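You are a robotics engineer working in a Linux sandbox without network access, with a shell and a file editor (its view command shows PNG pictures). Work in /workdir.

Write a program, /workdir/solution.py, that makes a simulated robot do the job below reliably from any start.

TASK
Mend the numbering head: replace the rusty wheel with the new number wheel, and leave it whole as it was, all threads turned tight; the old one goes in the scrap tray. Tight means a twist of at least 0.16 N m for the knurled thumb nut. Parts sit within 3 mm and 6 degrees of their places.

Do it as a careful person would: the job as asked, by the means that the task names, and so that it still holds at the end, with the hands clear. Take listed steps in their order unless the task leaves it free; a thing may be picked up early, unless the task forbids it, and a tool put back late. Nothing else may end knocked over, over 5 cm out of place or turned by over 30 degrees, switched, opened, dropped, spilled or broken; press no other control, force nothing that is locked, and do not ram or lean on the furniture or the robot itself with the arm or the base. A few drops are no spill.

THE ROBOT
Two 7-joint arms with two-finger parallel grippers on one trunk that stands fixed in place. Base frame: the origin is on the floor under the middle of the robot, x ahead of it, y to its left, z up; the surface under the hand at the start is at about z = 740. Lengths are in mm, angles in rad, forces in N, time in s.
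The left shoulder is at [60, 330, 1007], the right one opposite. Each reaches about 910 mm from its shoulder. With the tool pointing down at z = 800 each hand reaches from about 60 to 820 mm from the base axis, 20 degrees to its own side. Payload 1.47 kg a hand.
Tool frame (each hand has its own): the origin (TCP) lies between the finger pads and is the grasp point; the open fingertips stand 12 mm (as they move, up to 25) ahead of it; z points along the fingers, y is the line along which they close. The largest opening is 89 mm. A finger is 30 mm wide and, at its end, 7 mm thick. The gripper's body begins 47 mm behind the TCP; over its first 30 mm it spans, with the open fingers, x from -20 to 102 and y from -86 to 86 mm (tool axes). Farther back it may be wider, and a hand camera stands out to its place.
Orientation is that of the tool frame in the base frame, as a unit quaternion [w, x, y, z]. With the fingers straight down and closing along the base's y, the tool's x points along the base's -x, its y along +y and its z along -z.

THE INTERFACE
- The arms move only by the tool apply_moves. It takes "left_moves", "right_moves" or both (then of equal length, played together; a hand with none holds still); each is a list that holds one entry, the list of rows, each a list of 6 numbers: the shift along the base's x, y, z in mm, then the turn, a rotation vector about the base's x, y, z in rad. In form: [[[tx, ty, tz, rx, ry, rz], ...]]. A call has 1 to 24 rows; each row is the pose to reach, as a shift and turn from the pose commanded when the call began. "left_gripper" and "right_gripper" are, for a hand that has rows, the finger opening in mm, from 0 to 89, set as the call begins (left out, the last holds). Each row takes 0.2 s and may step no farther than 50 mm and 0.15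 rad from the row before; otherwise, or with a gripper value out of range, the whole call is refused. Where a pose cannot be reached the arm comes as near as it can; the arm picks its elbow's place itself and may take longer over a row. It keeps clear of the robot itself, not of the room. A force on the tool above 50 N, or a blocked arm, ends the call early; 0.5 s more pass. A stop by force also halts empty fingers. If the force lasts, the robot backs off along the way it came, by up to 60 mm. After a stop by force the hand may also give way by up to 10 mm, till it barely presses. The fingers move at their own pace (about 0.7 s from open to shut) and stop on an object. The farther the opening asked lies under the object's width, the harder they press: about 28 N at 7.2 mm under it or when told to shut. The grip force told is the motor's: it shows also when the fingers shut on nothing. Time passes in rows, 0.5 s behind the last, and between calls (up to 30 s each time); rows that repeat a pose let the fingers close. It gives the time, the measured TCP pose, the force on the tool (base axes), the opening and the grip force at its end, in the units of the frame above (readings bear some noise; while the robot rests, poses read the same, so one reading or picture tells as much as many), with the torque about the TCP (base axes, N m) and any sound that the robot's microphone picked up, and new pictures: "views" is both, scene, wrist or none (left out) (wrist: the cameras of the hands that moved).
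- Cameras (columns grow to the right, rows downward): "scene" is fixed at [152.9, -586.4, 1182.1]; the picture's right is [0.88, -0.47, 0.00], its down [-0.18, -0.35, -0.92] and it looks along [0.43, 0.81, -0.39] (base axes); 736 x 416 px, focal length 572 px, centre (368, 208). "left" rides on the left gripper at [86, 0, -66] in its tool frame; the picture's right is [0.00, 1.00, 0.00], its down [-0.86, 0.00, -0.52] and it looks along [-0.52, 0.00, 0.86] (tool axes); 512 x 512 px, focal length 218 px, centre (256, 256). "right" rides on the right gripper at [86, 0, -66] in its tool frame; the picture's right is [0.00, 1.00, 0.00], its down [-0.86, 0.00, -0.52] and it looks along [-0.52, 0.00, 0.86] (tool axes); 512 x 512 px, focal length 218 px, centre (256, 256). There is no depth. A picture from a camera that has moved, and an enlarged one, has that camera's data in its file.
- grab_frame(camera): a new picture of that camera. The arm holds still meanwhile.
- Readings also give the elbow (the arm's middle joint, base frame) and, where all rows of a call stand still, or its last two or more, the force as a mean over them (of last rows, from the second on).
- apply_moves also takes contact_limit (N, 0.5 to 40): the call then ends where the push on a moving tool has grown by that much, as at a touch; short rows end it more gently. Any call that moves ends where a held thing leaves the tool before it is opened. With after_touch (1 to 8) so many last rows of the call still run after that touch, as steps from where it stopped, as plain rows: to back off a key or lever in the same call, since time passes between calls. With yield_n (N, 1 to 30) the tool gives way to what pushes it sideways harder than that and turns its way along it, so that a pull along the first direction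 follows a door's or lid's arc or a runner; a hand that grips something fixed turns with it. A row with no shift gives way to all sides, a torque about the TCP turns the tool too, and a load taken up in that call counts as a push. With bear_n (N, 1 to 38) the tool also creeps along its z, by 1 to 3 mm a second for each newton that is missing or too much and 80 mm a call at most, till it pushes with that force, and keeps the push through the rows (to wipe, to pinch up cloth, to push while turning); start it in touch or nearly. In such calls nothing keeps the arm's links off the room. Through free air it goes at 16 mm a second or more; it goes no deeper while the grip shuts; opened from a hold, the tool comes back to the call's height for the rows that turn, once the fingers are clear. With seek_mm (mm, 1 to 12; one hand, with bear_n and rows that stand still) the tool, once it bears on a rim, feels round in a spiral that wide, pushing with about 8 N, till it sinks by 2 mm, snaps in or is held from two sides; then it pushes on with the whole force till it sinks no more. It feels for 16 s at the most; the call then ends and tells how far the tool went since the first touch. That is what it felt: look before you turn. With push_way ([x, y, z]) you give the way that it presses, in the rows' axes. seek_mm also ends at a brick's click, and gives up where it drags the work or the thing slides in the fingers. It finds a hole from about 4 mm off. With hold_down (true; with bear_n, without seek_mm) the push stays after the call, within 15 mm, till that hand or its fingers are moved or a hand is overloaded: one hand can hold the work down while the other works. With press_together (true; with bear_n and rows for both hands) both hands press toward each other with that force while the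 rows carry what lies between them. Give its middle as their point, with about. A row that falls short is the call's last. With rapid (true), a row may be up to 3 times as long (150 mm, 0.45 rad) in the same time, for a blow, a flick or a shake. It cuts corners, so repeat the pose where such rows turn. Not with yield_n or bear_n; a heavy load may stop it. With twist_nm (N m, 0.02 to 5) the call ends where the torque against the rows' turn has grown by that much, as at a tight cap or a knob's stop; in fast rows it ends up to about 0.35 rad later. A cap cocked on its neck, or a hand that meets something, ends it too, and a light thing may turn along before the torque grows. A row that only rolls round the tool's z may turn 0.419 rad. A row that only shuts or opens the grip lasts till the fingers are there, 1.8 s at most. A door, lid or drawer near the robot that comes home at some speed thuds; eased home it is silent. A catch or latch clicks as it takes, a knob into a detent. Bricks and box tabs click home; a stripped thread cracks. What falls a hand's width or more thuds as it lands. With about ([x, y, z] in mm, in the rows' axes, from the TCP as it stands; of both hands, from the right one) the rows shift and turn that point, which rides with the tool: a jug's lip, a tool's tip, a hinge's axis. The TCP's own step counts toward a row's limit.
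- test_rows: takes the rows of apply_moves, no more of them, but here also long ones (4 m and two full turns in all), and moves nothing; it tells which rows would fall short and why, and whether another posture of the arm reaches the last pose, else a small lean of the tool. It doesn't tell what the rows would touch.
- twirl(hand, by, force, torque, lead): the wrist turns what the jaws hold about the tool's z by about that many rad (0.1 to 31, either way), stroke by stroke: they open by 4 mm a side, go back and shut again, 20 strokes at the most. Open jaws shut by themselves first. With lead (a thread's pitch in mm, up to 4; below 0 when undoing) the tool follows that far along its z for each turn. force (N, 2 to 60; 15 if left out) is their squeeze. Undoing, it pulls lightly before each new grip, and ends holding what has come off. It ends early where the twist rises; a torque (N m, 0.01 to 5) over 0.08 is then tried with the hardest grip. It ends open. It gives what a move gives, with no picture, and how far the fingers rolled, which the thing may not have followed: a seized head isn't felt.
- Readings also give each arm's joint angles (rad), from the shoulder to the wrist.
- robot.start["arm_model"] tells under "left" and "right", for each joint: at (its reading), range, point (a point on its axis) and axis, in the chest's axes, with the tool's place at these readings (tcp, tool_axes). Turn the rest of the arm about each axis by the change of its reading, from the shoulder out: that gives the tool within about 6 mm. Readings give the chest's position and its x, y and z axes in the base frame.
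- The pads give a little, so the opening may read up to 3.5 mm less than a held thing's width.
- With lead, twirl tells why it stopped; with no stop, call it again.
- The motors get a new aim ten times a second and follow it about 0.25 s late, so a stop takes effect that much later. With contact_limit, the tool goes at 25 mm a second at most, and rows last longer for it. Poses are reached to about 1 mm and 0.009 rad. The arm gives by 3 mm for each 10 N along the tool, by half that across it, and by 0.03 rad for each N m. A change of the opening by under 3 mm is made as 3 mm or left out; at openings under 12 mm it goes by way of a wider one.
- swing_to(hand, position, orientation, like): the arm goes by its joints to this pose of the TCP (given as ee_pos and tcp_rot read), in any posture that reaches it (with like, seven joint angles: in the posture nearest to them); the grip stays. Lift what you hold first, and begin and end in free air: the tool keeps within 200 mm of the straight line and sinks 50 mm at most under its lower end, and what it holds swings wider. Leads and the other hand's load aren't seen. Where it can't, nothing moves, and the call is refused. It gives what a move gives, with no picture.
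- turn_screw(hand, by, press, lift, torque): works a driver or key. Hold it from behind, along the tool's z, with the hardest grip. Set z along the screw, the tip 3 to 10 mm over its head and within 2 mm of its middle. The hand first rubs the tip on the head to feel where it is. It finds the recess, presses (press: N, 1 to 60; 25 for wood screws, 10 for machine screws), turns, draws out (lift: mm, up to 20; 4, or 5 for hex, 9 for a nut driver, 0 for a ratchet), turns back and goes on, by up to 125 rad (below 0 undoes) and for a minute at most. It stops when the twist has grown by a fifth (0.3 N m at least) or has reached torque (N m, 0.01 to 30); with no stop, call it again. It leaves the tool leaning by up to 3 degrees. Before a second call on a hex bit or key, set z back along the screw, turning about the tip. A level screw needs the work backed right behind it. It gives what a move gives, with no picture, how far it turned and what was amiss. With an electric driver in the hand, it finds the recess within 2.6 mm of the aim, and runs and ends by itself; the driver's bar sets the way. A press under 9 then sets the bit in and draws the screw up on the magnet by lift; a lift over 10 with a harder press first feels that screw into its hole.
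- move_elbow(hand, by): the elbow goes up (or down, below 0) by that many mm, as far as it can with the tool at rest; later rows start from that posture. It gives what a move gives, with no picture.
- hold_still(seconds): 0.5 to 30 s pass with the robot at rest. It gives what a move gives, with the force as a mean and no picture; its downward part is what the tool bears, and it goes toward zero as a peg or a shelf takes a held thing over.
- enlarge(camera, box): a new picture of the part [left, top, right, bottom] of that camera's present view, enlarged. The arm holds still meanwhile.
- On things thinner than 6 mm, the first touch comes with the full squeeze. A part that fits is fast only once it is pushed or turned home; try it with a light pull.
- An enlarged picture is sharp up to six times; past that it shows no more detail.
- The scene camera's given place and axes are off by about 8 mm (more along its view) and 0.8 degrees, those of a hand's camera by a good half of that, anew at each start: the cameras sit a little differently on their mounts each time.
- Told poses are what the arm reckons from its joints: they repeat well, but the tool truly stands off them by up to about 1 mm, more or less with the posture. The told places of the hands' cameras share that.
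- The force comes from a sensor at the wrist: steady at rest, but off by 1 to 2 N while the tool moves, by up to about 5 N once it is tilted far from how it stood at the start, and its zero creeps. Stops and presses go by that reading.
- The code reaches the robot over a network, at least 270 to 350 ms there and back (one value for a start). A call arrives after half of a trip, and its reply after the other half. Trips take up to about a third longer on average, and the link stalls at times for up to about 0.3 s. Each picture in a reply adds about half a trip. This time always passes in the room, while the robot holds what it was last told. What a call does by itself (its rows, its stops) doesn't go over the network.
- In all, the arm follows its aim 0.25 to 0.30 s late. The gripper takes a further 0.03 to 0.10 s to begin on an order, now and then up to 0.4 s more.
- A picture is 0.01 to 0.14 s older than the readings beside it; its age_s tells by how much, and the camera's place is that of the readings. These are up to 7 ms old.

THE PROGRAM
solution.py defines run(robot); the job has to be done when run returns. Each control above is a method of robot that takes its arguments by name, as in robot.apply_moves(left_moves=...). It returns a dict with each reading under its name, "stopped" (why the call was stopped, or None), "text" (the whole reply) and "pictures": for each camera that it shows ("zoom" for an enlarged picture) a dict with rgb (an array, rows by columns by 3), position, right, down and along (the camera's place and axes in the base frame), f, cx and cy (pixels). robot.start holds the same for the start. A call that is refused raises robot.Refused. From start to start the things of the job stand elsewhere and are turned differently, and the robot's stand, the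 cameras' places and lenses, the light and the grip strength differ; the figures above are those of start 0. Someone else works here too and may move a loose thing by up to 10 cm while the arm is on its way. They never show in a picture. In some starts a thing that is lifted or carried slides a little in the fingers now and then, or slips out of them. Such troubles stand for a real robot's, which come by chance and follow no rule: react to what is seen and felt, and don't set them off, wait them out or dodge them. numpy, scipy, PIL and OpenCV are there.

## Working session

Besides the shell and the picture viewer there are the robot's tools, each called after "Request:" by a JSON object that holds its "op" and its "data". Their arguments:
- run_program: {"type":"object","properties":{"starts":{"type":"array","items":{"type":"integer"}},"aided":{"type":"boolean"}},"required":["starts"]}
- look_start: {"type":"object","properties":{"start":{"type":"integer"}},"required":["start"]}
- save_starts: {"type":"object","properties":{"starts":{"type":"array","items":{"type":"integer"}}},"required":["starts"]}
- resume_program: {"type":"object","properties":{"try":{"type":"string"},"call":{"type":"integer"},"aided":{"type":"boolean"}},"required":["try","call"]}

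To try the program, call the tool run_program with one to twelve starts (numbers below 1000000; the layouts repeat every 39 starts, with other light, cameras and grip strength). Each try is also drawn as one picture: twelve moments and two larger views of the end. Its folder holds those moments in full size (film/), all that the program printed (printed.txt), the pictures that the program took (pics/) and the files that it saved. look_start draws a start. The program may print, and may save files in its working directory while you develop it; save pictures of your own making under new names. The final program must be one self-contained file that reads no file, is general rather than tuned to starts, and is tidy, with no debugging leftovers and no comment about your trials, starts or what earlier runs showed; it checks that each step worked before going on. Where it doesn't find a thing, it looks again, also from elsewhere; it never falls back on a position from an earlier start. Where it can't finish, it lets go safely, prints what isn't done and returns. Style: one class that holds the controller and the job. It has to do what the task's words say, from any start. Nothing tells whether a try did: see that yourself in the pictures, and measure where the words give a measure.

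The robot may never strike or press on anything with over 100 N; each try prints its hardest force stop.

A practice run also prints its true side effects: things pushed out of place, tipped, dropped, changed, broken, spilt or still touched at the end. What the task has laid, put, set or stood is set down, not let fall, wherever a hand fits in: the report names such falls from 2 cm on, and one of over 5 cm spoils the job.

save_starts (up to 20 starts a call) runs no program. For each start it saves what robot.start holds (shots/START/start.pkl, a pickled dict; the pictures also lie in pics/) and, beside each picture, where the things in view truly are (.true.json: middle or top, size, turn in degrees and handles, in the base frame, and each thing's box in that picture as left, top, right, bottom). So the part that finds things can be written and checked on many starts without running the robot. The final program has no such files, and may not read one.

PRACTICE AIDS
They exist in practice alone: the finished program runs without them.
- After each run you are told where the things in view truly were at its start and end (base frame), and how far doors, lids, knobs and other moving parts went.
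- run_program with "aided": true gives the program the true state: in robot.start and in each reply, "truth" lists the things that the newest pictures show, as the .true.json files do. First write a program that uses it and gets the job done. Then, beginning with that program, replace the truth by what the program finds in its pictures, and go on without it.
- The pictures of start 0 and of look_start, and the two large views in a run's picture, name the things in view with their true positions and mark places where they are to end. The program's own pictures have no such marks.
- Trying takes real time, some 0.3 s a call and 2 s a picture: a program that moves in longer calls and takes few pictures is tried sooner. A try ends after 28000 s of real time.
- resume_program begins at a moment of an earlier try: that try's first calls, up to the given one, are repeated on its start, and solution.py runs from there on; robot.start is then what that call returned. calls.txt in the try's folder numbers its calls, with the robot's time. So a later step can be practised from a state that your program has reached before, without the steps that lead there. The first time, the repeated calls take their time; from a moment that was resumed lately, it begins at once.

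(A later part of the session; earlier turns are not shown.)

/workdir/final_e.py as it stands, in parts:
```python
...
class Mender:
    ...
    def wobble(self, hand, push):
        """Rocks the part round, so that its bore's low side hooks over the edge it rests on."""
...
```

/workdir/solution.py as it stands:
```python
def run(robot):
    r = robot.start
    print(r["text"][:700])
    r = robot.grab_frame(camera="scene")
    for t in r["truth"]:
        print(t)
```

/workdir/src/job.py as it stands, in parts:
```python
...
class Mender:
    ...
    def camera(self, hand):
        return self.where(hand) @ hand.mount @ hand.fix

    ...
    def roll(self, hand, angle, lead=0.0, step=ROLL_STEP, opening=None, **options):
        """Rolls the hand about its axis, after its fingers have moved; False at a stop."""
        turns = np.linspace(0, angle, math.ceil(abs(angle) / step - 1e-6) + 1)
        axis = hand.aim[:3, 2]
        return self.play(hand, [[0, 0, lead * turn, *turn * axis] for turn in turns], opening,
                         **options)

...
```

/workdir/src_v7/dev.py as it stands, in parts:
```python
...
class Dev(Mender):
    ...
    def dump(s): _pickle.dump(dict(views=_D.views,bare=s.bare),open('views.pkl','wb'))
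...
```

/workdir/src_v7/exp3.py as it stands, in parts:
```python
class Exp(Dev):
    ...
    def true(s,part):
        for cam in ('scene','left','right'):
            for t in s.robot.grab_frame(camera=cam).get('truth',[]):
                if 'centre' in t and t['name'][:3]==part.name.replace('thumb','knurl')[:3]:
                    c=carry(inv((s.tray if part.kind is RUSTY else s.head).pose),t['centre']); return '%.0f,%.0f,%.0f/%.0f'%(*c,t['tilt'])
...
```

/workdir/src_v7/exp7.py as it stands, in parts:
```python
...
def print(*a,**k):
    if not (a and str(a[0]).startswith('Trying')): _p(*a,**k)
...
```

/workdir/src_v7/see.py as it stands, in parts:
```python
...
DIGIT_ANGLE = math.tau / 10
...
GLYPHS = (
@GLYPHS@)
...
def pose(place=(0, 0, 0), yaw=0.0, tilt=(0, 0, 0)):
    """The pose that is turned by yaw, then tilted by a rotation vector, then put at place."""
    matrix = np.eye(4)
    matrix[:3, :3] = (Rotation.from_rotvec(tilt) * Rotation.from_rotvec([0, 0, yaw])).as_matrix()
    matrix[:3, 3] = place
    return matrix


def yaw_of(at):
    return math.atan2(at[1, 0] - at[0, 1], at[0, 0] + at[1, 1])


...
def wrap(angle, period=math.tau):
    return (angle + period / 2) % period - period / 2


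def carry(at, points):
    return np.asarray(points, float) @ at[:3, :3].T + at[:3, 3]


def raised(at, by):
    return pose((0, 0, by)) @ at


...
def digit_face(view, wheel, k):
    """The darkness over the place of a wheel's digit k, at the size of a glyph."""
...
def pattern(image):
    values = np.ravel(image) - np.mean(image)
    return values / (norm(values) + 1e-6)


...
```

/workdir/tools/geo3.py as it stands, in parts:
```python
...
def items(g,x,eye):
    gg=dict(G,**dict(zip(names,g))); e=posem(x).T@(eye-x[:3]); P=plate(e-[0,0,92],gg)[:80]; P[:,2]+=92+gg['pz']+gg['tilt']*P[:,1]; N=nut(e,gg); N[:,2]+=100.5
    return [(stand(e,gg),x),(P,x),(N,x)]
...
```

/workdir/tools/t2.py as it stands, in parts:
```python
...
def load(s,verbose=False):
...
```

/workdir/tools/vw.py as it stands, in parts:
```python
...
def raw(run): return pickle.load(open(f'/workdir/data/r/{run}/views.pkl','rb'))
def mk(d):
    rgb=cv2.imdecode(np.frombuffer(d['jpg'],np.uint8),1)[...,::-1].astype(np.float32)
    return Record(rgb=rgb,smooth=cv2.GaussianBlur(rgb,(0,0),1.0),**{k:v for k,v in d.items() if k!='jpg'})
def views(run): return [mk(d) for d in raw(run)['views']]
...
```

Request:
{"op": "resume_program", "data": {"try": "050_start195063", "call": 221, "aided": true}}

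```text
start 195063: the program ran to its end; ended at 438 s after 1 calls; force stops 0; side effects: nh wheel4 is still touched; picture: runs/051_start195063/film.png
truly, at the start (base frame, mm): numbering head stand middle [522.0, 38.0, 796.0], turned -144.0 degrees; number wheel middle [517.0, 45.0, 778.0], turned -144.0 degrees; number wheel middle [517.0, 45.0, 790.0], turned -144.0 degrees; number wheel middle [517.0, 45.0, 802.0], turned -144.0 degrees; new number wheel middle [601.0, -255.0, 746.0], turned -87.0 degrees; number wheel middle [517.0, 45.0, 826.0], turned -144.0 degrees; end plate middle [526.0, 32.0, 836.0], turned -144.0 degrees; knurled thumb nut middle [517.0, 45.0, 849.0], turned -144.0 degrees; rusty wheel middle [517.0, 45.0, 814.0], turned -144.0 degrees; scrap top [635.0, 260.0, 744.0], turned -84.0 degrees
truly, at the end (base frame, mm): numbering head stand middle [522.0, 38.0, 796.0], turned -144.0 degrees; number wheel middle [517.0, 45.0, 778.0], turned -142.0 degrees; number wheel middle [517.0, 45.0, 790.0], turned -135.0 degrees; number wheel middle [517.0, 45.0, 802.0], turned -177.0 degrees; new number wheel middle [517.0, 45.0, 814.0], turned -159.0 degrees; number wheel middle [518.0, 43.0, 858.0], turned -144.0 degrees; end plate middle [432.0, 152.0, 744.0], turned -145.0 degrees; knurled thumb nut middle [512.0, 201.0, 748.0], turned -62.0 degrees; rusty wheel middle [637.0, 260.0, 750.0], turned -97.0 degrees; scrap top [635.0, 260.0, 744.0], turned -84.0 degrees; scrap tray middle [635.0, 260.0, 751.0], turned -84.0 degrees; numbering head leaflet middle [872.0, -86.0, 873.0], turned -84.0 degrees
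clock: 437.5
left_ee_pos: [518.3, 42.7, 882.7]
left_tcp_rot: [0.001, 0.586, 0.811, 0.0]
left_contact_force: [0.3, 0.2, -0.4]
left_moment: [-0.01, 0.01, 0.01]
left_opening: 40.5
left_finger_force: 28.1
left_joint angles: [0.679, 0.323, -0.131, 1.881, 0.051, 0.939, 2.416]
left_elbow: [174.9, 245.8, 1268.0]
right_ee_pos: [440.3, -458.8, 1079.7]
right_tcp_rot: [-0.002, 0.468, 0.884, -0.001]
right_contact_force: [0.2, -0.1, -0.4]
right_moment: [0.01, 0.03, 0.0]
right_opening: 52.0
right_finger_force: 0.1
right_joint angles: [0.058, -0.274, -0.328, 1.984, -0.089, 1.422, -2.414]
right_elbow: [29.1, -349.1, 1302.0]
left joints allow a turn about the tool's z of: [6.109, -0.698]
chest position: [0.1,
{'name': 'numbering head stand', 'centre': [522.0, 38.0, 796.0], 'size': [140.0, 110.0, 112.0], 'yaw': -144.0, 'tilt': 0, 'foot_top_z': [740.0, 852.0]}
{'name': 'number wheel', 'centre': [517.0, 45.0, 778.0], 'size': [42.0, 40.0, 12.0], 'yaw': -142.0, 'tilt': 0, 'foot_top_z': [772.0, 784.0]}
{'name': 'number wheel', 'centre': [517.0, 45.0, 790.0], 'size': [42.0, 40.0, 12.0], 'yaw': -135.0, 'tilt': 0, 'foot_top_z': [784.0, 796.0]}
{'name': 'number wheel', 'centre': [517.0, 45.0, 802.0], 'size': [42.0, 40.0, 12.0], 'yaw': -177.0, 'tilt': 0, 'foot_top_z': [796.0, 808.0]}
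{'name': 'new number wheel', 'centre': [517.0, 45.0, 814.0], 'size': [42.0, 40.0, 12.0], 'yaw': -159.0, 'tilt': 0, 'foot_top_z': [808.0, 820.0]}
{'name': 'number wheel', 'centre': [518.0, 43.0, 858.0], 'size': [42.0, 40.0, 12.0], 'yaw': -144.0, 'tilt': 0, 'foot_top_z': [851.0, 864.0]}
{'name': 'end plate', 'centre': [432.0, 152.0, 744.0], 'size': [36.0, 66.0, 8.0], 'yaw': -145.0, 'tilt': 0, 'foot_top_z': [740.0, 748.0]}
{'name': 'knurled thumb nut', 'centre': [512.0, 201.0, 748.0], 'size': [29.0, 29.0, 17.0], 'yaw': -62.0, 'tilt': 0, 'foot_top_z': [740.0, 757.0]}
{'name': 'rusty wheel', 'centre': [637.0, 260.0, 750.0], 'size': [42.0, 40.0, 12.0], 'yaw': -97.0, 'tilt': 0, 'foot_top_z': [744.0, 756.0]}
{'name': 'scrap', 'top': [635.0, 260.0, 744.0], 'size': [114.0, 94.0], 'yaw': -84.0}
{'name': 'scrap tray', 'centre': [635.0, 260.0, 751.0], 'size': [120.0, 100.0, 22.0], 'yaw': -84.0, 'tilt': 0, 'foot_top_z': [740.0, 762.0]}
{'name': 'numbering head leaflet', 'centre': [872.0, -86.0, 873.0], 'size': [420.0, 193.0, 265.0], 'yaw': -84.0, 'tilt': 0, 'foot_top_z': [740.0, 1005.0]}
```

```bash
cd /workdir && cat > probe.py <<'E'
def run(robot):
    r = robot.start
    print(r["left_ee_pos"], r["left_contact_force"], r["stopped"])
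    r = robot.grab_frame(camera="scene")
    print([(t["centre"][2], t["yaw"]) for t in r["truth"] if "wheel" in t["name"]])
E
cp probe.py solution.py
```

```text
(no output)
```

Request:
{"op": "resume_program", "data": {"try": "050_start195063", "call": 220, "aided": true}}

```text
start 195063: the program ran to its end; ended at 437 s after 1 calls; force stops 0; side effects: nh wheel4 is still touched; picture: runs/052_start195063/film.png
truly, at the start (base frame, mm): numbering head stand middle [522.0, 38.0, 796.0], turned -144.0 degrees; number wheel middle [517.0, 45.0, 778.0], turned -144.0 degrees; number wheel middle [517.0, 45.0, 790.0], turned -144.0 degrees; number wheel middle [517.0, 45.0, 802.0], turned -144.0 degrees; new number wheel middle [601.0, -255.0, 746.0], turned -87.0 degrees; number wheel middle [517.0, 45.0, 826.0], turned -144.0 degrees; end plate middle [526.0, 32.0, 836.0], turned -144.0 degrees; knurled thumb nut middle [517.0, 45.0, 849.0], turned -144.0 degrees; rusty wheel middle [517.0, 45.0, 814.0], turned -144.0 degrees; scrap top [635.0, 260.0, 744.0], turned -84.0 degrees
truly, at the end (base frame, mm): numbering head stand middle [522.0, 38.0, 796.0], turned -144.0 degrees; number wheel middle [517.0, 45.0, 778.0], turned -144.0 degrees; number wheel middle [517.0, 45.0, 790.0], turned -144.0 degrees; number wheel middle [517.0, 45.0, 802.0], turned -144.0 degrees; new number wheel middle [517.0, 44.0, 814.0], turned -144.0 degrees; number wheel middle [518.0, 43.0, 863.0], turned -144.0 degrees; end plate middle [432.0, 152.0, 744.0], turned -145.0 degrees; knurled thumb nut middle [512.0, 201.0, 748.0], turned -62.0 degrees; rusty wheel middle [637.0, 260.0, 750.0], turned -97.0 degrees; scrap top [635.0, 260.0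, 744.0], turned -84.0 degrees; scrap tray middle [635.0, 260.0, 751.0], turned -84.0 degrees; numbering head leaflet middle [872.0, -86.0, 873.0], turned -84.0 degrees
[517.7, 43.4, 887.9] [0.0, -0.2, -0.9] None
[(778.0, -144.0), (790.0, -144.0), (802.0, -144.0), (814.0, -144.0), (863.0, -144.0), (750.0, -97.0)]
```

```bash
cd /workdir && cp final_e.py solution.py
sed -n 1,135p src/see.py
```

```text
"""Mends the numbering head: swaps its rusty wheel for the new one and tightens the nut.

Poses are 4 x 4 matrices in the base frame, with their z axis up.  The origin of the head and of
each part lies on the shaft's axis at the thing's foot; x points from the head's front, where the
wheels show 0, to its guide post.  The origin of a hand is its TCP; the fingers close along y and
the camera rides on the -x side.  Lengths are in mm and angles in rad.
"""
import math
from itertools import product
from types import SimpleNamespace as Record

import cv2
import numpy as np
from numpy.linalg import inv, norm
from scipy.spatial.transform import Rotation

# The head: heights above the table, and the sizes of its parts.
BASE_TOP = 25.0
STACK_FOOT = 32.0
PLATE_FOOT = 92.0
NUT_FOOT = 100.5
SHAFT_TIP = 112.0
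NUT_TOP = 117.5
PLATE_LENGTH = 66.0
GUIDE_POST = 36.6
WHEELS = 5
WHEEL_HEIGHT = 12.0
DIGIT_ANGLE = math.tau / 10
THREAD_LEAD = 1.25 / math.tau
TRAY_FLOOR = 4.0
UP = np.array([0.0, 0.0, 1.0])

# The digits 0 to 9 as they lie on a wheel's rim: 16 rows of 20 bits each.
GLYPHS = (
@GLYPHS@)


# ---------------------------------------------------------------- poses

def pose(place=(0, 0, 0), yaw=0.0, tilt=(0, 0, 0)):
    """The pose that is turned by yaw, then tilted by a rotation vector, then put at place."""
    matrix = np.eye(4)
    matrix[:3, :3] = (Rotation.from_rotvec(tilt) * Rotation.from_rotvec([0, 0, yaw])).as_matrix()
    matrix[:3, 3] = place
    return matrix


def yaw_of(at):
    return math.atan2(at[1, 0] - at[0, 1], at[0, 0] + at[1, 1])


def tilt_of(at):
    return Rotation.from_matrix((at @ pose(yaw=-yaw_of(at)))[:3, :3]).as_rotvec()


def wrap(angle, period=math.tau):
    return (angle + period / 2) % period - period / 2


def carry(at, points):
    return np.asarray(points, float) @ at[:3, :3].T + at[:3, 3]


def raised(at, by):
    return pose((0, 0, by)) @ at


def at_height(at, z):
    return raised(at, z - at[2, 3])


def level(at, z):
    return pose((at[0, 3], at[1, 3], z), yaw_of(at))


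def row_between(a, b):
    """The shift and the turn, in base axes, that lead from one pose to another."""
    return np.r_[b[:3, 3] - a[:3, 3], Rotation.from_matrix(b[:3, :3] @ a[:3, :3].T).as_rotvec()]


def after_row(at, row):
    return pose(at[:3, 3] + row[:3], tilt=row[3:]) @ pose(-at[:3, 3]) @ at


def apart(a, b):
    """The distance between two poses as seen from above."""
    return norm(a[:2, 3] - b[:2, 3])


# ---------------------------------------------------------------- shapes
# An edge model lists, for an eye in the thing's own frame, points on the edges that it sees.
# A row holds the point, the edge's direction, and 1 where the edge is told by its blue alone.

def ring_edge(radius, z, count, x=0.0):
    angle = (np.arange(count) + 0.5) * math.tau / count
    cos, sin, zero = np.cos(angle), np.sin(angle), np.zeros(count)
    return np.c_[x + radius * cos, radius * sin, zero + z, -sin, cos, zero, zero]


def line_edge(a, b, count, blue=0):
    share = np.linspace(0.1, 0.9, count)[:, None]
    return np.c_[a + (b - a) * share, np.tile([*(b - a) / norm(b - a), blue], (count, 1))]


def block_edges(eye, box, foot, fillet, blue=0):
    """The edges of a rounded block; without a foot, only of the sides that face away."""
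    front, back, half, top = np.add(box, [fillet, -fillet, -fillet, -fillet])
    corners = np.array([[front, -half, 0], [back, -half, 0], [back, half, 0], [front, half, 0]])
    edges = []
    for a, b in zip(corners, np.roll(corners, -1, axis=0)):
        outward = np.cross(b - a, UP) / norm(b - a)
        facing = (eye - a) @ outward > 0
        if facing and foot is None:
            continue
        lift = UP * (foot + fillet if facing else top)
        bulge = np.cross(b - a, eye - a - lift)
        shifts = [lift + bulge * np.sign(bulge @ outward) * fillet / norm(bulge)]
        if facing:
            shifts.append(UP * top + (0.93 * UP + 0.37 * outward) * fillet)
        edges += [line_edge(a + shift, b + shift, 22, blue) for shift in shifts]
    return np.vstack(edges)


def rim_edge(z):
    corners = [carry(pose(yaw=k * DIGIT_ANGLE), [21.25, 0, z]) for k in range(11)]
    return np.vstack([line_edge(a, b, 8) for a, b in zip(corners, corners[1:])])


def in_sight(eye, edges, drums):
    """Those edges that no drum (x of its upright axis, radius, foot, top) hides."""
    edges = np.vstack(edges)
    rays = (eye - edges[:, :3]) / norm(eye - edges[:, :3], axis=1, keepdims=True)
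    x, y, z = (edges[:, :3] + np.geomspace(0.5, 100, 50)[:, None, None] * rays).T
    hidden = [(np.hypot(x - axis, y) < radius) & (foot < z) & (z < top)
              for axis, radius, foot, top in drums]
```

```bash
cd /workdir && grep -n "^def " src/see.py | tr '\n' ' '; echo; sed -n '/^def make_view/,/^def table_top/p' src/see.py; sed -n '/^def digit_face/,$p' src/see.py; cat tools/vw.py; cat src/dev.py
```

```text
40:def pose(place=(0, 0, 0), yaw=0.0, tilt=(0, 0, 0)): 48:def yaw_of(at): 52:def tilt_of(at): 56:def wrap(angle, period=math.tau): 60:def carry(at, points): 64:def raised(at, by): 68:def at_height(at, z): 72:def level(at, z): 76:def row_between(a, b): 81:def after_row(at, row): 85:def apart(a, b): 94:def ring_edge(radius, z, count, x=0.0): 100:def line_edge(a, b, count, blue=0): 105:def block_edges(eye, box, foot, fillet, blue=0): 124:def rim_edge(z): 129:def in_sight(eye, edges, drums): 139:def wheel_edges(eye): 143:def all_wheel_edges(eye): 148:def plate_edges(eye): 153:def nut_edges(eye): 157:def all_nut_edges(eye): 164:def stand_edges(eye): 171:def head_edges(eye): 175:def outside(box, points, is_round=False): 182:def outline(shape, at, z=0.0): 187:def leaning(corner, lean): 192:def shortfall(opening): 197:def hand_points(width, play): 209:def gap_to(at, shape, points): 218:def ramp(value, low, high): 222:def table_top(red, blue): 226:def steel(red, blue): 230:def rust(red, blue): 234:def brass(red, blue): 238:def blue_paint(red, blue): 242:def red_paint(red, blue): 246:def make_kind(box, turns, edges, colour, is_round=False, width=None, grip_height=25.5): 253:def make_fallen(kind, all_edges, quarters): 289:def make_view(picture, camera, tint): 296:def told_camera(picture): 301:def project(view, points): 306:def scale_at(view, point): 311:def sample(image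, pixels): 316:def plane(centre, halves, cell): 322:def tints(view, points, blur): 330:def blobs(view, kind, centre, half): 357:def trace(view, edges, at, shifts=0): 364:def scan(view, kind, guesses, within): 383:def match_edges(view, edges, at, reach): 403:def fit(view, kind, guess, slack): 429:def shows_top(camera, at): 434:def agreement(view, kind, at): 446:def best_fit(view, kind, guesses, slack, enough=0.6): 461:def recognise(view, kind, near, within, slack, enough=0.6): 483:def identify(view, kind, near, within, slack, enough=0.6): 495:def may_be_drawing(view, kind, at): 501:def digit_face(view, wheel, k): 511:def pattern(image): 516:def read_wheel(view, wheel): 
def make_view(picture, camera, tint):
    """A picture with the pose of its camera (x right, y down, z ahead) and the table's tint."""
    rgb = picture["rgb"].astype(np.float32)
    return Record(rgb=rgb, smooth=cv2.GaussianBlur(rgb, (0, 0), 1.0), camera=camera, tint=tint,
                  f=picture["f"], centre=np.array([picture["cx"], picture["cy"]]) - 0.5)


def told_camera(picture):
    axes = np.c_[picture["right"], picture["down"], picture["along"]]
    return pose(picture["position"], tilt=Rotation.from_matrix(axes).as_rotvec())


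def project(view, points):
    local = carry(inv(view.camera), points)
    return view.centre + view.f * local[..., :2] / np.maximum(local[..., 2:], 1)


def scale_at(view, point):
    """Pixels for each mm at a point."""
    return view.f / norm(point - view.camera[:3, 3])


def sample(image, pixels):
    pixels = np.clip(pixels, -9, 9999).astype(np.float32)
    return cv2.remap(image, pixels[..., 0], pixels[..., 1], cv2.INTER_LINEAR)


def plane(centre, halves, cell):
    """A level grid of points; its rows run along x and its columns along y."""
    x, y = np.meshgrid(*[np.arange(-half, half, cell) for half in halves], indexing="ij")
    return np.dstack([x, y, 0 * x]) + centre


def tints(view, points, blur):
    """Red and blue against green, and the brightness, at some points; blur is in mm."""
    middle = points.reshape(-1, 3).mean(axis=0)
    soft = cv2.GaussianBlur(view.rgb, (0, 0), max(0.7, blur * scale_at(view, middle)))
    red, green, blue = np.moveaxis(sample(soft, project(view, points)) + 6, -1, 0)
    return np.log(red / green) - view.tint[0], np.log(blue / green) - view.tint[1], green - 6


def blobs(view, kind, centre, half):
    """Rough poses, best first, where a patch has a kind's colour and outline."""
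    front, back, width, top = kind.box
    cell = max(width / 24, half / 220)
    middle = np.array([(front + back) / 2, 0, 0.6 * top])
    points = plane(centre + middle * UP, (half, half), cell)
    red, blue, light = tints(view, points, cell / 2)
    evidence = (kind.colour(red, blue) * (light > 3)).astype(np.float32)
    gap, band = top / 4, width / 2
    size = math.ceil(math.hypot((back - front) / 2 + gap + band, width + gap + band) / cell)
    patch = plane(0, (size + 0.5, size + 0.5), 1) * cell + cell / 2
    yaws = [0.0] if kind.round else np.arange(36) * math.pi / 36
    scores = []
    for yaw in yaws:
        out = outside(kind.box, carry(pose(middle, -yaw), patch), kind.round)
        inside = ramp(out, cell, -cell)
        around = ramp(out, gap - cell, gap + cell) * (out < gap + band)
        scores.append(cv2.filter2D(evidence, -1, inside / inside.sum() - around / around.sum()))
    best, turn = np.max(scores, axis=0), np.argmax(scores, axis=0)
    found = []
    while len(found) < 30 and best.max() > 0.3:
        peak = np.unravel_index(best.argmax(), best.shape)
        found.append(pose(points[peak], yaws[turn[peak]]) @ pose(-middle))
        best[norm(points - points[peak], axis=2) < max(1.8 * width, 25)] = 0
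    return found


def trace(view, edges, at, shifts=0):
    """Where a thing's edges lie in the picture, and which way they run there."""
    pixels = project(view, carry(at, edges[:, :3]) + shifts)
    along = project(view, carry(at, edges[:, :3] + 0.1 * edges[:, 3:6]) + shifts) - pixels
    return pixels, along / (norm(along, axis=-1, keepdims=True) + 1e-9)


def scan(view, kind, guesses, within):
    """The best few guesses, each shifted to where its edges run along those in the picture."""
    soft = cv2.GaussianBlur(view.rgb, (0, 0), max(1.0, 0.45 * scale_at(view, guesses[0][:3, 3])))
    down, right = np.gradient(soft, axis=(0, 1))
    grain = np.dstack([(down ** 2 - right ** 2).sum(axis=2), -2 * (down * right).sum(axis=2)])
    strength = norm(grain, axis=2, keepdims=True)
    grain /= strength + 8 * np.median(strength) + 1e-3
    shifts = plane(0, (within, within), 1.5).reshape(-1, 1, 3)
    found = []
    for at in guesses:
        pixels, along = trace(view, kind.edges(carry(inv(at), view.camera[:3, 3])), at, shifts)
        cos, sin = np.moveaxis(along, -1, 0)
        course = np.dstack([cos ** 2 - sin ** 2, 2 * cos * sin])
        parallel = norm(course.mean(axis=1), axis=1) > 0.7
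        score = (sample(grain, pixels) * course).mean(axis=(1, 2)) * ~parallel
        found.append((score.max(), pose(shifts[score.argmax(), 0]) @ at))
    return [at for _, at in sorted(found, key=lambda entry: -entry[0])[:14]]


def match_edges(view, edges, at, reach):
    """For each model point: the picture's nearest clear edge, its normal, and if there is one."""
    pixels, along = trace(view, edges, at)
    normal = along[:, ::-1] * [1, -1]
    steps = np.arange(-reach - 2, reach + 3)
    across = pixels[:, None] + steps[:, None] * normal[:, None]
    profile = sum(sample(view.smooth, across + k * along[:, None]) for k in (-1.5, 0, 1.5)) / 3
    slope = (profile[:, 2:] - profile[:, :-2]) / 2
    slope = np.where(edges[:, 6:], abs(slope @ [-0.7, -1.0, 1.7]), norm(slope, axis=2))
    inner, steps = slope[:, 1:-1], steps[2:-2]
    peaks = (inner >= slope[:, 2:]) & (inner > slope[:, :-2])
    merit = peaks * np.sqrt(inner) * np.exp(-0.85 * (steps / reach) ** 2)
    row, k = np.arange(len(edges)), merit.argmax(axis=1)
    before, peak, after = slope[row, k], slope[row, k + 1], slope[row, k + 2]
    fine = np.clip((before - after) / np.minimum(2 * (before - 2 * peak + after), -1e-6), -0.5, 0.5)
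    shown = (across.min(axis=(1, 2)) > 2) & (across.max(axis=(1, 2)) < len(view.rgb) - 3)
    clear = (merit[row, k] > 0) & (peak > max(2.5, 2.2 * np.percentile(slope, 20)))
    return pixels + (steps[k] + fine)[:, None] * normal, normal, shown & clear, shown


def fit(view, kind, guess, slack):
    """Draws a guess onto the picture's edges.

    slack tells how far the guess may be off: sideways, in height, in tilt and in yaw.
    """
    prior = np.diag(np.array(slack, float)[[0, 0, 1, 2, 2, 3]] ** -2)
    change, at = np.zeros(6), guess
    edges = kind.edges(carry(inv(at), view.camera[:3, 3]))
    for reach in (16, 12, 9, 7, 5, 4, 3, 3):
        target, normal, good, _ = match_edges(view, edges, at, reach)
        points = edges[:, :3]
        nudges = [0, *np.eye(3), *(np.cross(axis, points) for axis in np.eye(3))]
        moved = project(view, carry(at, [points + 1e-4 * nudge for nudge in nudges]))
        miss, *others = ((moved - target) * normal).sum(axis=2)[:, good] * 3 / reach
        slopes = (np.array(others) - miss) / 1e-4
        step = np.zeros(6)
        for _ in range(6):
            weighted = slopes / (1 + (miss + step @ slopes) ** 2) ** 2
            step = -np.linalg.solve(weighted @ slopes.T + prior, weighted @ miss + prior @ change)
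        change += step
        at = guess @ pose(change[:3], tilt=change[3:])
        if reach == 7:
            edges = kind.edges(carry(inv(at), view.camera[:3, 3]))
    return at


def shows_top(camera, at):
    eye = carry(inv(at), camera[:3, 3])
    return eye[2] > 0.25 * norm(eye)


def agreement(view, kind, at):
    """The share of a thing's edges that the picture shows; none where they are all parallel."""
    edges = kind.edges(carry(inv(at), view.camera[:3, 3]))
    target, normal, good, shown = match_edges(view, edges, at, 6)
    miss = norm(project(view, carry(at, edges[:, :3])) - target, axis=1)
    agree = good & (miss < max(1.0, 0.3 * scale_at(view, at[:3, 3])))
    crosswise = np.linalg.eigvalsh(normal[agree].T @ normal[agree])[0]
    if crosswise < 0.14 * agree.sum() or not shows_top(view.camera, at):
        return 0.0
    return agree.sum() / max(shown.sum(), 0.75 * len(edges))


def best_fit(view, kind, guesses, slack, enough=0.6):
    """The best fit from some guesses and from beside them, or None where the thing isn't there."""
    best, quality = None, enough
    shifts = np.diag([slack[0], slack[0], slack[1]]) * 0.8
    for shift in (np.zeros(3), *shifts, *-shifts):
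        for guess in guesses:
            at = fit(view, kind, guess @ pose(shift), slack)
            share = agreement(view, kind, at)
            if share > quality:
                best, quality = at, share
        if quality > 0.93:
            break
    return best


def recognise(view, kind, near, within, slack, enough=0.6):
    """The exact pose of a thing that stands at most that far from a pose, or None."""
    if kind.quarters == 1:
        guesses = [near @ pose(yaw=turn) for turn in kind.turns]
        return best_fit(view, kind, scan(view, kind, guesses, within), ON_TABLE, enough)
    rough = [at for at in blobs(view, kind, near[:3, 3], within + kind.box[1] + 25)
             if apart(at, near) < within]
    if kind is TRAY:
        return rough[0] if rough else None
    places, tilts = [near, *rough], [(0, 0, 0)]
    middle = pose(((kind.box[0] + kind.box[1]) / 2, 0, kind.box[3] / 2))
    if slack is ASKEW:
        places = [at @ middle @ pose(yaw=0.15 * k) @ inv(middle)
                  for at, k in product(places[:2], [0] if kind.round else range(-2, 3))]
        tilts = np.vstack([ring_edge(0.25 * k, 0, 6 + 4 * k)[:, :3] for k in range(1, 7)])
    guesses = [at @ middle @ pose(yaw=turn, tilt=tilt) @ inv(middle)
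               for at, turn, tilt in product(places, kind.turns, tilts)]
    if slack is ASKEW:
        guesses = scan(view, kind, guesses, 12)
    return best_fit(view, kind, guesses, slack, enough)


def identify(view, kind, near, within, slack, enough=0.6):
    """The shape that a thing shows, upright or fallen over, and its pose; None if it isn't seen."""
    shown, best = kind, recognise(view, kind, near, within, slack, enough)
    for shape in kind.fallen[:1] if slack is ASKEW else kind.fallen:
        least = 0.58 if shape.quarters == 1 else 0.68
        to_beat = least if best is None else agreement(view, shown, best)
        found = recognise(view, shape, near, within, slack, to_beat) if to_beat < 0.88 else None
        if found is not None:
            shown, best = shape, found
    return shown, best


def may_be_drawing(view, kind, at):
    """Whether a match is a poor one with no table round it, as on a leaflet."""
    red, blue, _ = tints(view, carry(at, ring_edge(kind.box[2] + 25, 0, 48)[None, :, :3]), 2)
    return table_top(red, blue).mean() < 0.1 and agreement(view, kind, at) < 0.85


def digit_face(view, wheel, k):
    """The darkness over the place of a wheel's digit k, at the size of a glyph."""
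    angle, z = np.meshgrid(np.linspace(-0.255, 0.255, 60) + k * DIGIT_ANGLE,
                           np.linspace(8.1, 0.9, 48))
    points = carry(wheel, np.dstack([-21.4 * np.cos(angle), -21.4 * np.sin(angle), z]))
    face = sample(view.rgb, project(view, points)).mean(axis=2)
    face = np.clip(face, *np.percentile(face, [10, 60]))
    return -cv2.resize(face, (20, 16), interpolation=cv2.INTER_AREA)


def pattern(image):
    values = np.ravel(image) - np.mean(image)
    return values / (norm(values) + 1e-6)


def read_wheel(view, wheel):
    """Turns a wheel's pose by whole digits till it tallies with those seen; None if unsure."""
    glyphs = np.array([pattern(np.unpackbits(np.frombuffer(bytes.fromhex(glyph), np.uint8)))
                       for glyph in GLYPHS])
    eye = carry(inv(wheel), view.camera[:3, 3])
    facing = math.atan2(-eye[1], -eye[0]) / DIGIT_ANGLE
    places = math.floor(facing) + np.arange(-1, 3)
    votes = np.average([np.roll(glyphs @ pattern(digit_face(view, wheel, k)), -k) for k in places],
                       axis=0, weights=np.cos((places - facing) * DIGIT_ANGLE) ** 2)
    second, best = np.sort(votes)[-2:]
    if best < 0.55 or best - second < 0.06:
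        return None
    return wheel @ pose(yaw=-votes.argmax() * DIGIT_ANGLE)
def digit_face(view, wheel, k):
    """The darkness over the place of a wheel's digit k, at the size of a glyph."""
    angle, z = np.meshgrid(np.linspace(-0.255, 0.255, 60) + k * DIGIT_ANGLE,
                           np.linspace(8.1, 0.9, 48))
    points = carry(wheel, np.dstack([-21.4 * np.cos(angle), -21.4 * np.sin(angle), z]))
    face = sample(view.rgb, project(view, points)).mean(axis=2)
    face = np.clip(face, *np.percentile(face, [10, 60]))
    return -cv2.resize(face, (20, 16), interpolation=cv2.INTER_AREA)


def pattern(image):
    values = np.ravel(image) - np.mean(image)
    return values / (norm(values) + 1e-6)


def read_wheel(view, wheel):
    """Turns a wheel's pose by whole digits till it tallies with those seen; None if unsure."""
    glyphs = np.array([pattern(np.unpackbits(np.frombuffer(bytes.fromhex(glyph), np.uint8)))
                       for glyph in GLYPHS])
    eye = carry(inv(wheel), view.camera[:3, 3])
    facing = math.atan2(-eye[1], -eye[0]) / DIGIT_ANGLE
    places = math.floor(facing) + np.arange(-1, 3)
    votes = np.average([np.roll(glyphs @ pattern(digit_face(view, wheel, k)), -k) for k in places],
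                       axis=0, weights=np.cos((places - facing) * DIGIT_ANGLE) ** 2)
    second, best = np.sort(votes)[-2:]
    if best < 0.55 or best - second < 0.06:
        return None
    return wheel @ pose(yaw=-votes.argmax() * DIGIT_ANGLE)
"""helpers for views.pkl"""
import sys,pickle,cv2,numpy as np,os
sys.path[:0]=['/workdir/src','/workdir/tools']
from core import *
import core
for _k in ('WHEEL','RUSTY','NUT'):
    for _n,_s in zip('21',getattr(core,_k).fallen): setattr(core,_k+_n,_s)
from mont import mont
np.set_printoptions(suppress=True,linewidth=200,precision=2)
def sh(T):
    if T is None: return 'None'
    t=np.degrees(tilt_of(T)); return '[%.1f %.1f %.1f y%.1f t%.1f,%.1f]'%(*T[:3,3],math.degrees(yaw_of(T)),t[0],t[1])
def raw(run): return pickle.load(open(f'/workdir/data/r/{run}/views.pkl','rb'))
def mk(d):
    rgb=cv2.imdecode(np.frombuffer(d['jpg'],np.uint8),1)[...,::-1].astype(np.float32)
    return Record(rgb=rgb,smooth=cv2.GaussianBlur(rgb,(0,0),1.0),**{k:v for k,v in d.items() if k!='jpg'})
def views(run): return [mk(d) for d in raw(run)['views']]
def draw(v,items,gain=1.0):
    im=np.ascontiguousarray(np.clip(v.rgb*gain,0,255).astype(np.uint8))
    for kind,at,col in items:
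        if at is None: continue
        e=kind.edges(carry(inv(at),v.camera[:3,3]))
        for p in project(v,carry(at,e[:,:3])):
            if abs(p).max()<5000: cv2.circle(im,(int(round(p[0])),int(round(p[1]))),1,col,-1)
    return im
def show(v,gain=1.0):
    return draw(v,[(getattr(core,f[0]),f[3] if f[3] is not None else f[1][0],(0,255,0) if f[3] is not None else (255,0,0)) for f in sorted(v.fits,key=lambda f:-f[4])[:1]],gain)
if __name__=='__main__':
    ims=[]
    for a in sys.argv[2:]:
        run,ps=a.split(':'); R=raw(run)['views']
        for p in ps.split(','):
            im=show(mk(R[int(p)])); cv2.putText(im,f'{run}:{p}',(5,25),0,0.8,(255,255,0),2); ims.append(im)
    mont(ims,'/workdir/view/'+sys.argv[1]+'.png',min(len(ims),3 if len(ims)<7 else 4),440 if len(ims)<7 else 340)


# ================= dev hooks =================
import time as _time, pickle as _pickle, os as _os, sys as _sys, traceback as _tb
_T0=_time.time(); _D=Record(log=None,n=0,me=None,Q=[],calls=0,faces=[],views=[],events=[])
np.set_printoptions(suppress=True,linewidth=250,precision=1)
def _sh(T):
    if T is None: return 'None'
    t=np.degrees(tilt_of(T)); return '[%.1f %.1f %.1f y%.1f t%.1f,%.1f]'%(*T[:3,3],math.degrees(yaw_of(T)),t[0],t[1])
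def _log(*a): print(*a,file=_D.log)
def _stack():
    return '>'.join(f.name for f in _tb.extract_stack() if hasattr(Mender,f.name) and f.name not in('run','mend','bring','play','go','look','travel','take'))
_agree0,_best0,_read0=agreement,best_fit,read_wheel
for _k in ('WHEEL','RUSTY','NUT'): globals()[_k+'2'],globals()[_k+'1']=globals()[_k].fallen
def agreement(*a):
    r=_agree0(*a); _D.Q.append(r); return r
def best_fit(view,kind,guesses,slack,enough=.6):
    _D.Q=[]; r=_best0(view,kind,guesses,slack,enough); name=[k for k,v in globals().items() if v is kind][0]
    _log(f'    FIT p{view.n} {name} q{max(_D.Q):.2f} n{len(_D.Q)} {_sh(r)}'); _D.views[view.n]['fits'].append((name,guesses,slack,r,max(_D.Q))); return r
def read_wheel(view,wheel):
    r=_read0(view,wheel); _log('    READ',None if r is None else round(yaw_of(inv(wheel)@r)/DIGIT_ANGLE),_sh(r)); _D.views[view.n]['read']=(wheel,r); return r
class _Spy:
    def __init__(s,r): s.r=r; s.start=r.start; s.Refused=r.Refused; s.last=None
    def __getattr__(s,k):
        def f(**kw):
            _D.calls+=1; s.last=getattr(s.r,k)(**kw); return s.last
        return f
class Dev(Mender):
    def play(s,hand,rows,opening=None,**o):
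        try: return super().play(hand,rows,opening,**o)
        except InterruptedError as e: _log('  !!',e); raise
        finally:
            r=s.reading; n=hand.name; st=r['stopped'] or ''
            ex=[l[:110] for l in r['text'].split('\n') if not l.startswith(('clock','left_','right_','chest','left j','right j','stopped','truth'))]
            if 'views' in o: ex=[t['yaw'] for t in r.get('truth',[]) if 'nut' in t['name']]
            st='CONTACT' if "row's line" in st else st[8:120]
            _log(f"{_D.calls} {r['clock']:.0f}s {n[0]} {_stack()} {_sh(s.where(hand))} aim{row_between(s.where(hand),hand.aim)[:3]} F{s.force(hand)} M{s.twist(hand)} o{s.opening(hand)} j{r[n+'_joint angles'][2]:.1f},{r[n+'_joint angles'][3]:.1f},{r[n+'_joint angles'][6]:.2f}",st,*ex)
    def look(s,hand,point=None,radius=None):
        v=super().look(hand,point,radius); v.n=len(_D.views); tr=s.robot.last.get('truth')
        cv2.imwrite(f'v{v.n:03d}.jpg',v.rgb[...,::-1].astype(np.uint8),[cv2.IMWRITE_JPEG_QUALITY,96,cv2.IMWRITE_JPEG_SAMPLING_FACTOR,cv2.IMWRITE_JPEG_SAMPLING_FACTOR_444])
        _D.views.append(dict(jpg=open(f'v{v.n:03d}.jpg','rb').read(),camera=v.camera,tint=v.tint,f=v.f,centre=v.centre,truth=tr,fits=[],stack=_stack(),hand=s.where(hand))); _os.remove(f'v{v.n:03d}.jpg')
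        near=[(t['name'][:9],t['centre'],t['yaw'],t['tilt']) for t in tr or [] if point is not None and 'centre' in t and 'head' not in _stack() and norm(np.array(t['centre'])-point)<14]
        _log(f'{_D.calls}   LOOK p{v.n} {hand.name[0]} {_stack()}',*near); return v
    def find(s,part,wanted):
        _log('== FIND',part.name,'real %.0f'%(_time.time()-_T0)); s.dump(); return s.wrap('find',part,wanted)
    def take_off(s,*a): return s.wrap('take_off',*a)
    def pick_up(s,*a): return s.wrap('pick_up',*a)
    def best_pose(s,part,c,**k):
        r=super().best_pose(part,c,**k); _log('    BEST',r[0].name[0],_sh(r[1]),'%.1f'%r[2]); return r
    def event(s,e):
        if not getattr(e,'told',0): _log('== SETBACK',e); _D.events.append(f"{s.reading['clock']:.0f}s {e}")
        if isinstance(e,Exception): e.told=1
    def wrap(s,name,*a):
        try: r=getattr(super(),name)(*a); _log('==',name,getattr(r,'name',r)); return r
        except InterruptedError as e: s.event(e); raise
    def swing(s,h,g): r=super().swing(h,g); _log('== SWING',r,h.name,s.reading['clock'],s.reading[h.name+'_joint angles'],s.reading['stopped']); return r
    def park(s,*a): return s.wrap('park',*a)
    def stand_up(s,h): s.event(f'UP{h.part.shape.quarters}'); return s.wrap('stand_up',h)
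    def scrap(s,*a): return s.wrap('scrap',*a)
    def mount(s,*a): return s.wrap('mount',*a)
    def reconcile(s,shots):
        r=super().reconcile(shots); _log('== CAL',r,len(shots),s.worker.name,[_sh(h.fix) for h in s.hands],_sh(s.head.pose)); return r
    def feel_height(s): super().feel_height(); _log('== TABLE %.2f'%s.table)
    def dump(s): _pickle.dump(dict(views=_D.views,bare=s.bare),open('views.pkl','wb'))
def run(robot):
    _D.log=open('log.txt','w',buffering=1); m=Dev(_Spy(robot))
    try: m.run()
    except BaseException: _log(_tb.format_exc()); raise
    finally:
        m.dump(); _log('real %.0f'%(_time.time()-_T0))
        if _D.events: print('; '.join(e.replace('the ','').replace(' from fingers','').replace('hand met something on its way to','MET').replace('is no longer where it was seen','GONE')[:34] for e in _D.events)[:260])
```

```bash
cd /workdir && ls data/r | awk -F_ '{print $1}' | uniq -c | tr '\n' ' '; echo; nproc; cat > tools/stack_eval.py <<'E'
import sys,glob,time
from vw import *
from multiprocessing import Pool
GL=np.array([pattern(np.unpackbits(np.frombuffer(bytes.fromhex(g), np.uint8))) for g in GLYPHS])
def votes(view,wheel):
    eye = carry(inv(wheel), view.camera[:3, 3])
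    facing = math.atan2(-eye[1], -eye[0]) / DIGIT_ANGLE
    places = math.floor(facing) + np.arange(-1, 3)
    return np.average([np.roll(GL @ pattern(digit_face(view, wheel, k)), -k) for k in places],axis=0, weights=np.cos((places - facing) * DIGIT_ANGLE) ** 2)
FINE=np.radians(np.arange(-18,18,1.))
LIFTS=(-2,-1,0,1,2)
def table(view,at):
    return np.array([[votes(view,raised(at,l)@pose(yaw=t)) for t in FINE] for l in LIFTS])
def one(run):
    out=[]
    try: R=raw(run)['views']
    except Exception as e: return out
    for i,d in enumerate(R):
        st=d['stack'].split('>')
        if 'see_turned' not in st or not d['fits']: continue
        v=mk(d); top=d['fits'][0][1][0]
        n=int(round((top[2,3]-772)/12))
        for k in range(n+1):
            at=raised(top,-12*(n-k))
            out.append((run,i,n,k,table(v,at),None if d['fits'][0][3] is None else wrap(yaw_of(inv(top)@d['fits'][0][3]),DIGIT_ANGLE)))
    return out
if __name__=='__main__':
    runs=sorted(p.split('/')[-2] for p in glob.glob('/workdir/data/r/0[34]*/views.pkl'))
    with Pool(4) as P: res=sum(P.map(one,runs),[])
    pickle.dump(res,open('/workdir/data/stack.pkl','wb')); print(len(runs),len(res),len({r[0] for r in res}))
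E
cd tools && time OMP_NUM_THREADS=1 python3 stack_eval.py; grep -n "^WHEEL\b\|^WHEEL =" -A2 ../src/see.py
```

```text
      3 009      12 012      12 015       3 018       8 019       8 020      12 022       8 023       5 024       5 025       8 028       8 029       6 030       6 031       6 032       6 039       6 042       8 045       4 049      12 050 
2
42 100 6
271:WHEEL = make_kind((-21, 21, 21, WHEEL_HEIGHT), np.arange(3) * DIGIT_ANGLE / 3, wheel_edges, steel,
272-                  True, 40.4)
273-RUSTY = make_kind(WHEEL.box, WHEEL.turns, wheel_edges, rust, True, WHEEL.width)
--
282:WHEEL.fallen, RUSTY.fallen, NUT.fallen = (
283-    [make_fallen(kind, edges, quarters) for quarters in (2, 1)]
284-    for kind, edges in ((WHEEL, all_wheel_edges), (RUSTY, all_wheel_edges), (NUT, all_nut_edges)))
real	0m20.316s
user	0m31.406s
sys	0m0.495s
```

```bash
cd /workdir/tools && cat > stack_show.py <<'E'
from stack_eval import *
res=pickle.load(open('/workdir/data/stack.pkl','rb'))
last=None
for run,i,n,k,T,fy in res:
    if (run,i)!=last: print(f"\n{run} p{i} fit {'-' if fy is None else round(math.degrees(fy),1)}:",end=''); last=(run,i)
    A=T[2]; f,d=np.unravel_index(A.argmax(),A.shape); yaw=math.degrees(wrap(FINE[f]-d*DIGIT_ANGLE))
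    Y=np.degrees(wrap(FINE[:,None]-np.arange(10)*DIGIT_ANGLE))
    other=A[abs(wrap(Y-yaw,360))>6].max()
    print(f" | {yaw:.0f} q{A.max():.2f}/{other:.2f} l{LIFTS[T.max(axis=(1,2)).argmax()]}",end='')
E
python3 stack_show.py
```

```text
039_0 p40 fit -8.6: | -10 q0.46/0.43 l0 | -10 q0.45/0.41 l0 | -10 q0.48/0.38 l0
039_0 p48 fit -8.8: | -10 q0.50/0.37 l0 | -10 q0.48/0.40 l0
039_0 p56 fit -8.8: | -10 q0.46/0.36 l0
039_0 p66 fit -8.8: | -10 q0.49/0.39 l0
039_1 p46 fit -0.1: | -1 q0.59/0.49 l0 | -1 q0.61/0.49 l0 | -36 q0.32/0.28 l-1
039_1 p57 fit -0.1: | 37 q0.26/0.24 l-1 | 73 q0.39/0.39 l-1
039_1 p69 fit 0.1: | 1 q0.40/0.37 l0 | 1 q0.51/0.40 l0 | 1 q0.46/0.34 l0
039_1 p78 fit -0.2: | 1 q0.46/0.37 l0 | 1 q0.54/0.44 l0 | 1 q0.45/0.33 l1 | 144 q0.47/0.45 l1
039_1 p87 fit 0.1: | 0 q0.22/0.16 l-1 | 0 q0.42/0.30 l-1 | 0 q0.43/0.40 l1 | -1 q0.49/0.49 l0 | 1 q0.52/0.47 l0
039_2 p43 fit -0.1: | 0 q0.54/0.39 l0 | 0 q0.58/0.44 l0 | -35 q0.43/0.32 l1
039_2 p54 fit -0.1: | 1 q0.42/0.38 l0 | 1 q0.48/0.40 l0
039_2 p68 fit 0.4: | -72 q0.12/0.10 l-2 | -109 q0.15/0.14 l-2 | -74 q0.18/0.14 l-2
039_2 p77 fit -0.1: | 0 q0.64/0.52 l0 | 0 q0.69/0.55 l0 | -1 q0.42/0.39 l-1 | -37 q0.42/0.41 l1
039_2 p86 fit -0.2: | 1 q0.39/0.32 l0 | 0 q0.47/0.38 l0 | 0 q0.42/0.35 l-1 | -36 q0.35/0.35 l1 | -1 q0.41/0.40 l1
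039_3 p42 fit 0.1: | 1 q0.28/0.26 l-1 | 1 q0.41/0.35 l-1 | -35 q0.47/0.30 l0
039_3 p48 fit -0.1: | -106 q0.23/0.21 l-1 | 37 q0.26/0.26 l-1
039_3 p60 fit 0.1: | 0 q0.51/0.41 l0 | 0 q0.55/0.47 l0 | 0 q0.38/0.36 l1
039_3 p69 fit 0.3: | 0 q0.55/0.43 l0 | 1 q0.52/0.45 l0 | 145 q0.32/0.31 l1 | 0 q0.57/0.43 l0
039_3 p78 fit 0.1: | -110 q0.17/0.14 l-2 | -107 q0.34/0.33 l0 | -107 q0.26/0.26 l1 | 0 q0.56/0.42 l0 | -88 q0.27/0.26 l1
039_4 p40 fit -8.4: | -8 q0.67/0.45 l0 | -8 q0.65/0.41 l0 | -8 q0.66/0.42 l0
039_4 p46 fit -8.5: | -8 q0.65/0.46 l0 | -8 q0.63/0.42 l0
039_4 p52 fit -8.6: | -8 q0.66/0.48 l0
039_4 p71 fit 0.4: | 0 q0.69/0.56 l0
039_4 p80 fit 0.1: | 0 q0.70/0.55 l0 | -1 q0.31/0.29 l-1
039_4 p89 fit -0.1: | 0 q0.67/0.51 l0 | -109 q0.26/0.24 l-1 | -1 q0.26/0.24 l-1
039_4 p98 fit -0.0: | 0 q0.60/0.46 l0 | -108 q0.20/0.20 l-1 | -1 q0.23/0.22 l-1 | -1 q0.47/0.46 l0
039_4 p107 fit -0.1: | -34 q0.18/0.17 l-2 | -72 q0.11/0.07 l-2 | -72 q0.12/0.10 l-2 | -1 q0.70/0.54 l0 | -1 q0.57/0.44 l0
039_5 p51 fit -8.3: | -9 q0.31/0.25 l-1 | -9 q0.32/0.29 l-1 | -9 q0.34/0.28 l-1
039_5 p57 fit -8.5: | -80 q0.13/0.12 l-1 | -9 q0.30/0.28 l-1
039_5 p63 fit -8.5: | -91 q0.15/0.15 l-1
039_5 p82 fit 0.7: | 0 q0.21/0.19 l-1
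039_5 p91 fit -0.1: | 1 q0.39/0.32 l-1 | 1 q0.42/0.38 l0
039_5 p100 fit -0.3: | 1 q0.39/0.31 l-1 | 1 q0.39/0.35 l0 | 0 q0.48/0.39 l1
039_5 p109 fit 0.1: | 0 q0.47/0.42 l0 | 144 q0.45/0.44 l1 | -38 q0.43/0.41 l0 | -2 q0.37/0.36 l-1
039_5 p118 fit 0.0: | -157 q0.11/0.07 l2 | 73 q0.33/0.30 l0 | 0 q0.49/0.41 l0 | -1 q0.32/0.25 l-1 | 0 q0.51/0.48 l0
```

```bash
cd /workdir && python3 - <<'E'
import json,glob,math,numpy as np
rows=[]
for s in range(39):
    fs=glob.glob(f'shots/{s}/pics/*.true.json')
    if not fs: print(s,'none'); continue
    T={}
    for f in fs:
        j=json.load(open(f)); j=j if isinstance(j,list) else j.get('things',j)
        for t in j: T[t['name']]=t
    h=T['numbering head stand']; n=T['knurled thumb nut']; L=T.get('numbering head leaflet')
    c=np.array(n['centre'][:2]); d=c-np.array(h['centre'][:2]); d/=np.linalg.norm(d)
    others=[(k,t.get('foot_top_z',[0,0])[1]) for k,t in T.items() if not any(w in k for w in('wheel','numbering','plate','nut','scrap'))]
    print(s,c,'front %.0f'%math.degrees(math.atan2(d[1],d[0])),'hand',(c+120*d).round(),others or '',end=' | ' if s%2==0 else '\n')
E
cat src/exp6.py; cat tools/build.py
```

```text
0 [478.  81.] front -130 hand [401. -11.]  | 1 [587. -25.] front -164 hand [472. -58.] 
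2 [ 644. -158.] front 140 hand [552. -81.]  | 3 [ 567. -135.] front 150 hand [463. -75.] 
4 [640.   5.] front 150 hand [536.  65.]  | 5 [ 633. -214.] front 180 hand [ 513. -214.] 
6 [515. -72.] front 166 hand [399. -43.]  | 7 [677.  57.] front -159 hand [565.  15.] 
8 [674. -50.] front 166 hand [558. -21.]  | 9 [556. -19.] front -157 hand [446. -66.] 
10 [597. -85.] front -164 hand [ 482. -118.]  | 11 [612. 419.] front -90 hand [612. 299.] 
12 [546. -54.] front 104 hand [517.  62.]  | 13 [563.  -3.] front 180 hand [443.  -3.] 
14 [638. -55.] front 159 hand [526. -13.]  | 15 [657. -94.] front 180 hand [537. -94.] 
16 [695. 188.] front -140 hand [603. 111.]  | 17 [678. -17.] front 159 hand [566.  25.] 
18 [449.  29.] front -144 hand [351. -41.]  | 19 [604. -29.] front -157 hand [494. -76.] 
20 [676. 271.] front -135 hand [591. 186.]  | 21 [470.  36.] front 173 hand [351.  51.] 
22 [653. -67.] front 157 hand [543. -20.]  | 23 [645.  -8.] front 157 hand [535.  39.] 
24 [517.  45.] front 126 hand [447. 143.]  | 25 [ 449. -187.] front 140 hand [ 357. -110.] 
26 [503. -91.] front -130 hand [ 426. -183.]  | 27 [ 635. -228.] front 144 hand [ 537. -158.] 
28 [698. -48.] front 157 hand [588.  -1.]  | 29 [440. -17.] front -173 hand [321. -32.] 
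30 [600. 261.] front -144 hand [502. 191.]  | 31 [486. 129.] front -166 hand [370. 100.] 
32 [675. 165.] front -140 hand [583.  88.]  | 33 [656. 360.] front -140 hand [564. 283.] 
34 [600.   5.] front 150 hand [496.  65.]  | 35 [635. -75.] front -166 hand [ 519. -104.] 
36 [ 517. -128.] front -140 hand [ 425. -205.]  | 37 [ 682. -302.] front 90 hand [ 682. -182.] 
38 [ 611. -271.] front 126 hand [ 541. -173.]  | 
class Exp(Dev):
    """turns lower wheels once the rusty one is off"""
    def yaws(s): return [(round(t['centre'][2]),round((t['yaw']+90-math.degrees(yaw_of(s.head.pose))+180)%360-180)) for t in s.robot.grab_frame(camera=s.worker.name).get('truth',[]) if 'number wheel' in t['name']]
    def bring(s,part,deliver):
        if part is s.new and not hasattr(s,'did'):
            s.did=1; h=s.worker; mode=int(s.head.pose[0,3]/10)%2
            at=s.head.pose@pose(yaw=DIGIT_ANGLE/2)@(leaning((-4,0,STACK_FOOT+2),-0.5) if mode else pose((0,0,56+25.5)))
            s.travel(h,at,55.4); s.lower(h,at); s.wait(h,0)
            s.play(h,[row_between(h.aim,s.head.pose@pose(yaw=-t)@inv(s.head.pose)@h.aim) for t in np.linspace(0,.15 if mode else DIGIT_ANGLE,12)])
            s.wait(h,55.4); s.rise(h); print(mode,s.yaws())
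        return super().bring(part,deliver)
Dev=Exp
"""build.py dev|final [extra]: writes solution.py (and src/core.py, the final text)"""
import sys,os
R='/workdir/'
g=open(R+'src/glyphs.txt').read().split() if os.path.exists(R+'src/glyphs.txt') else ['00'*24]*10
core=open(R+'src/see.py').read().replace('@GLYPHS@',''.join(f'    "{x}",\n' for x in g))
if os.path.exists(R+'src/job.py'):
    head,job=open(R+'src/job.py').read().split('#SPLIT\n')
    core=core.replace('\n# The digits 0 to 9',head+'\n# The digits 0 to 9')+job
open(R+'src/core.py','w').write(core)
if len(sys.argv)>1:
    open(R+'solution.py','w').write(core+''.join(open(R+f'src/{x}.py').read() for x in sys.argv[1:] if x!='final'))
```

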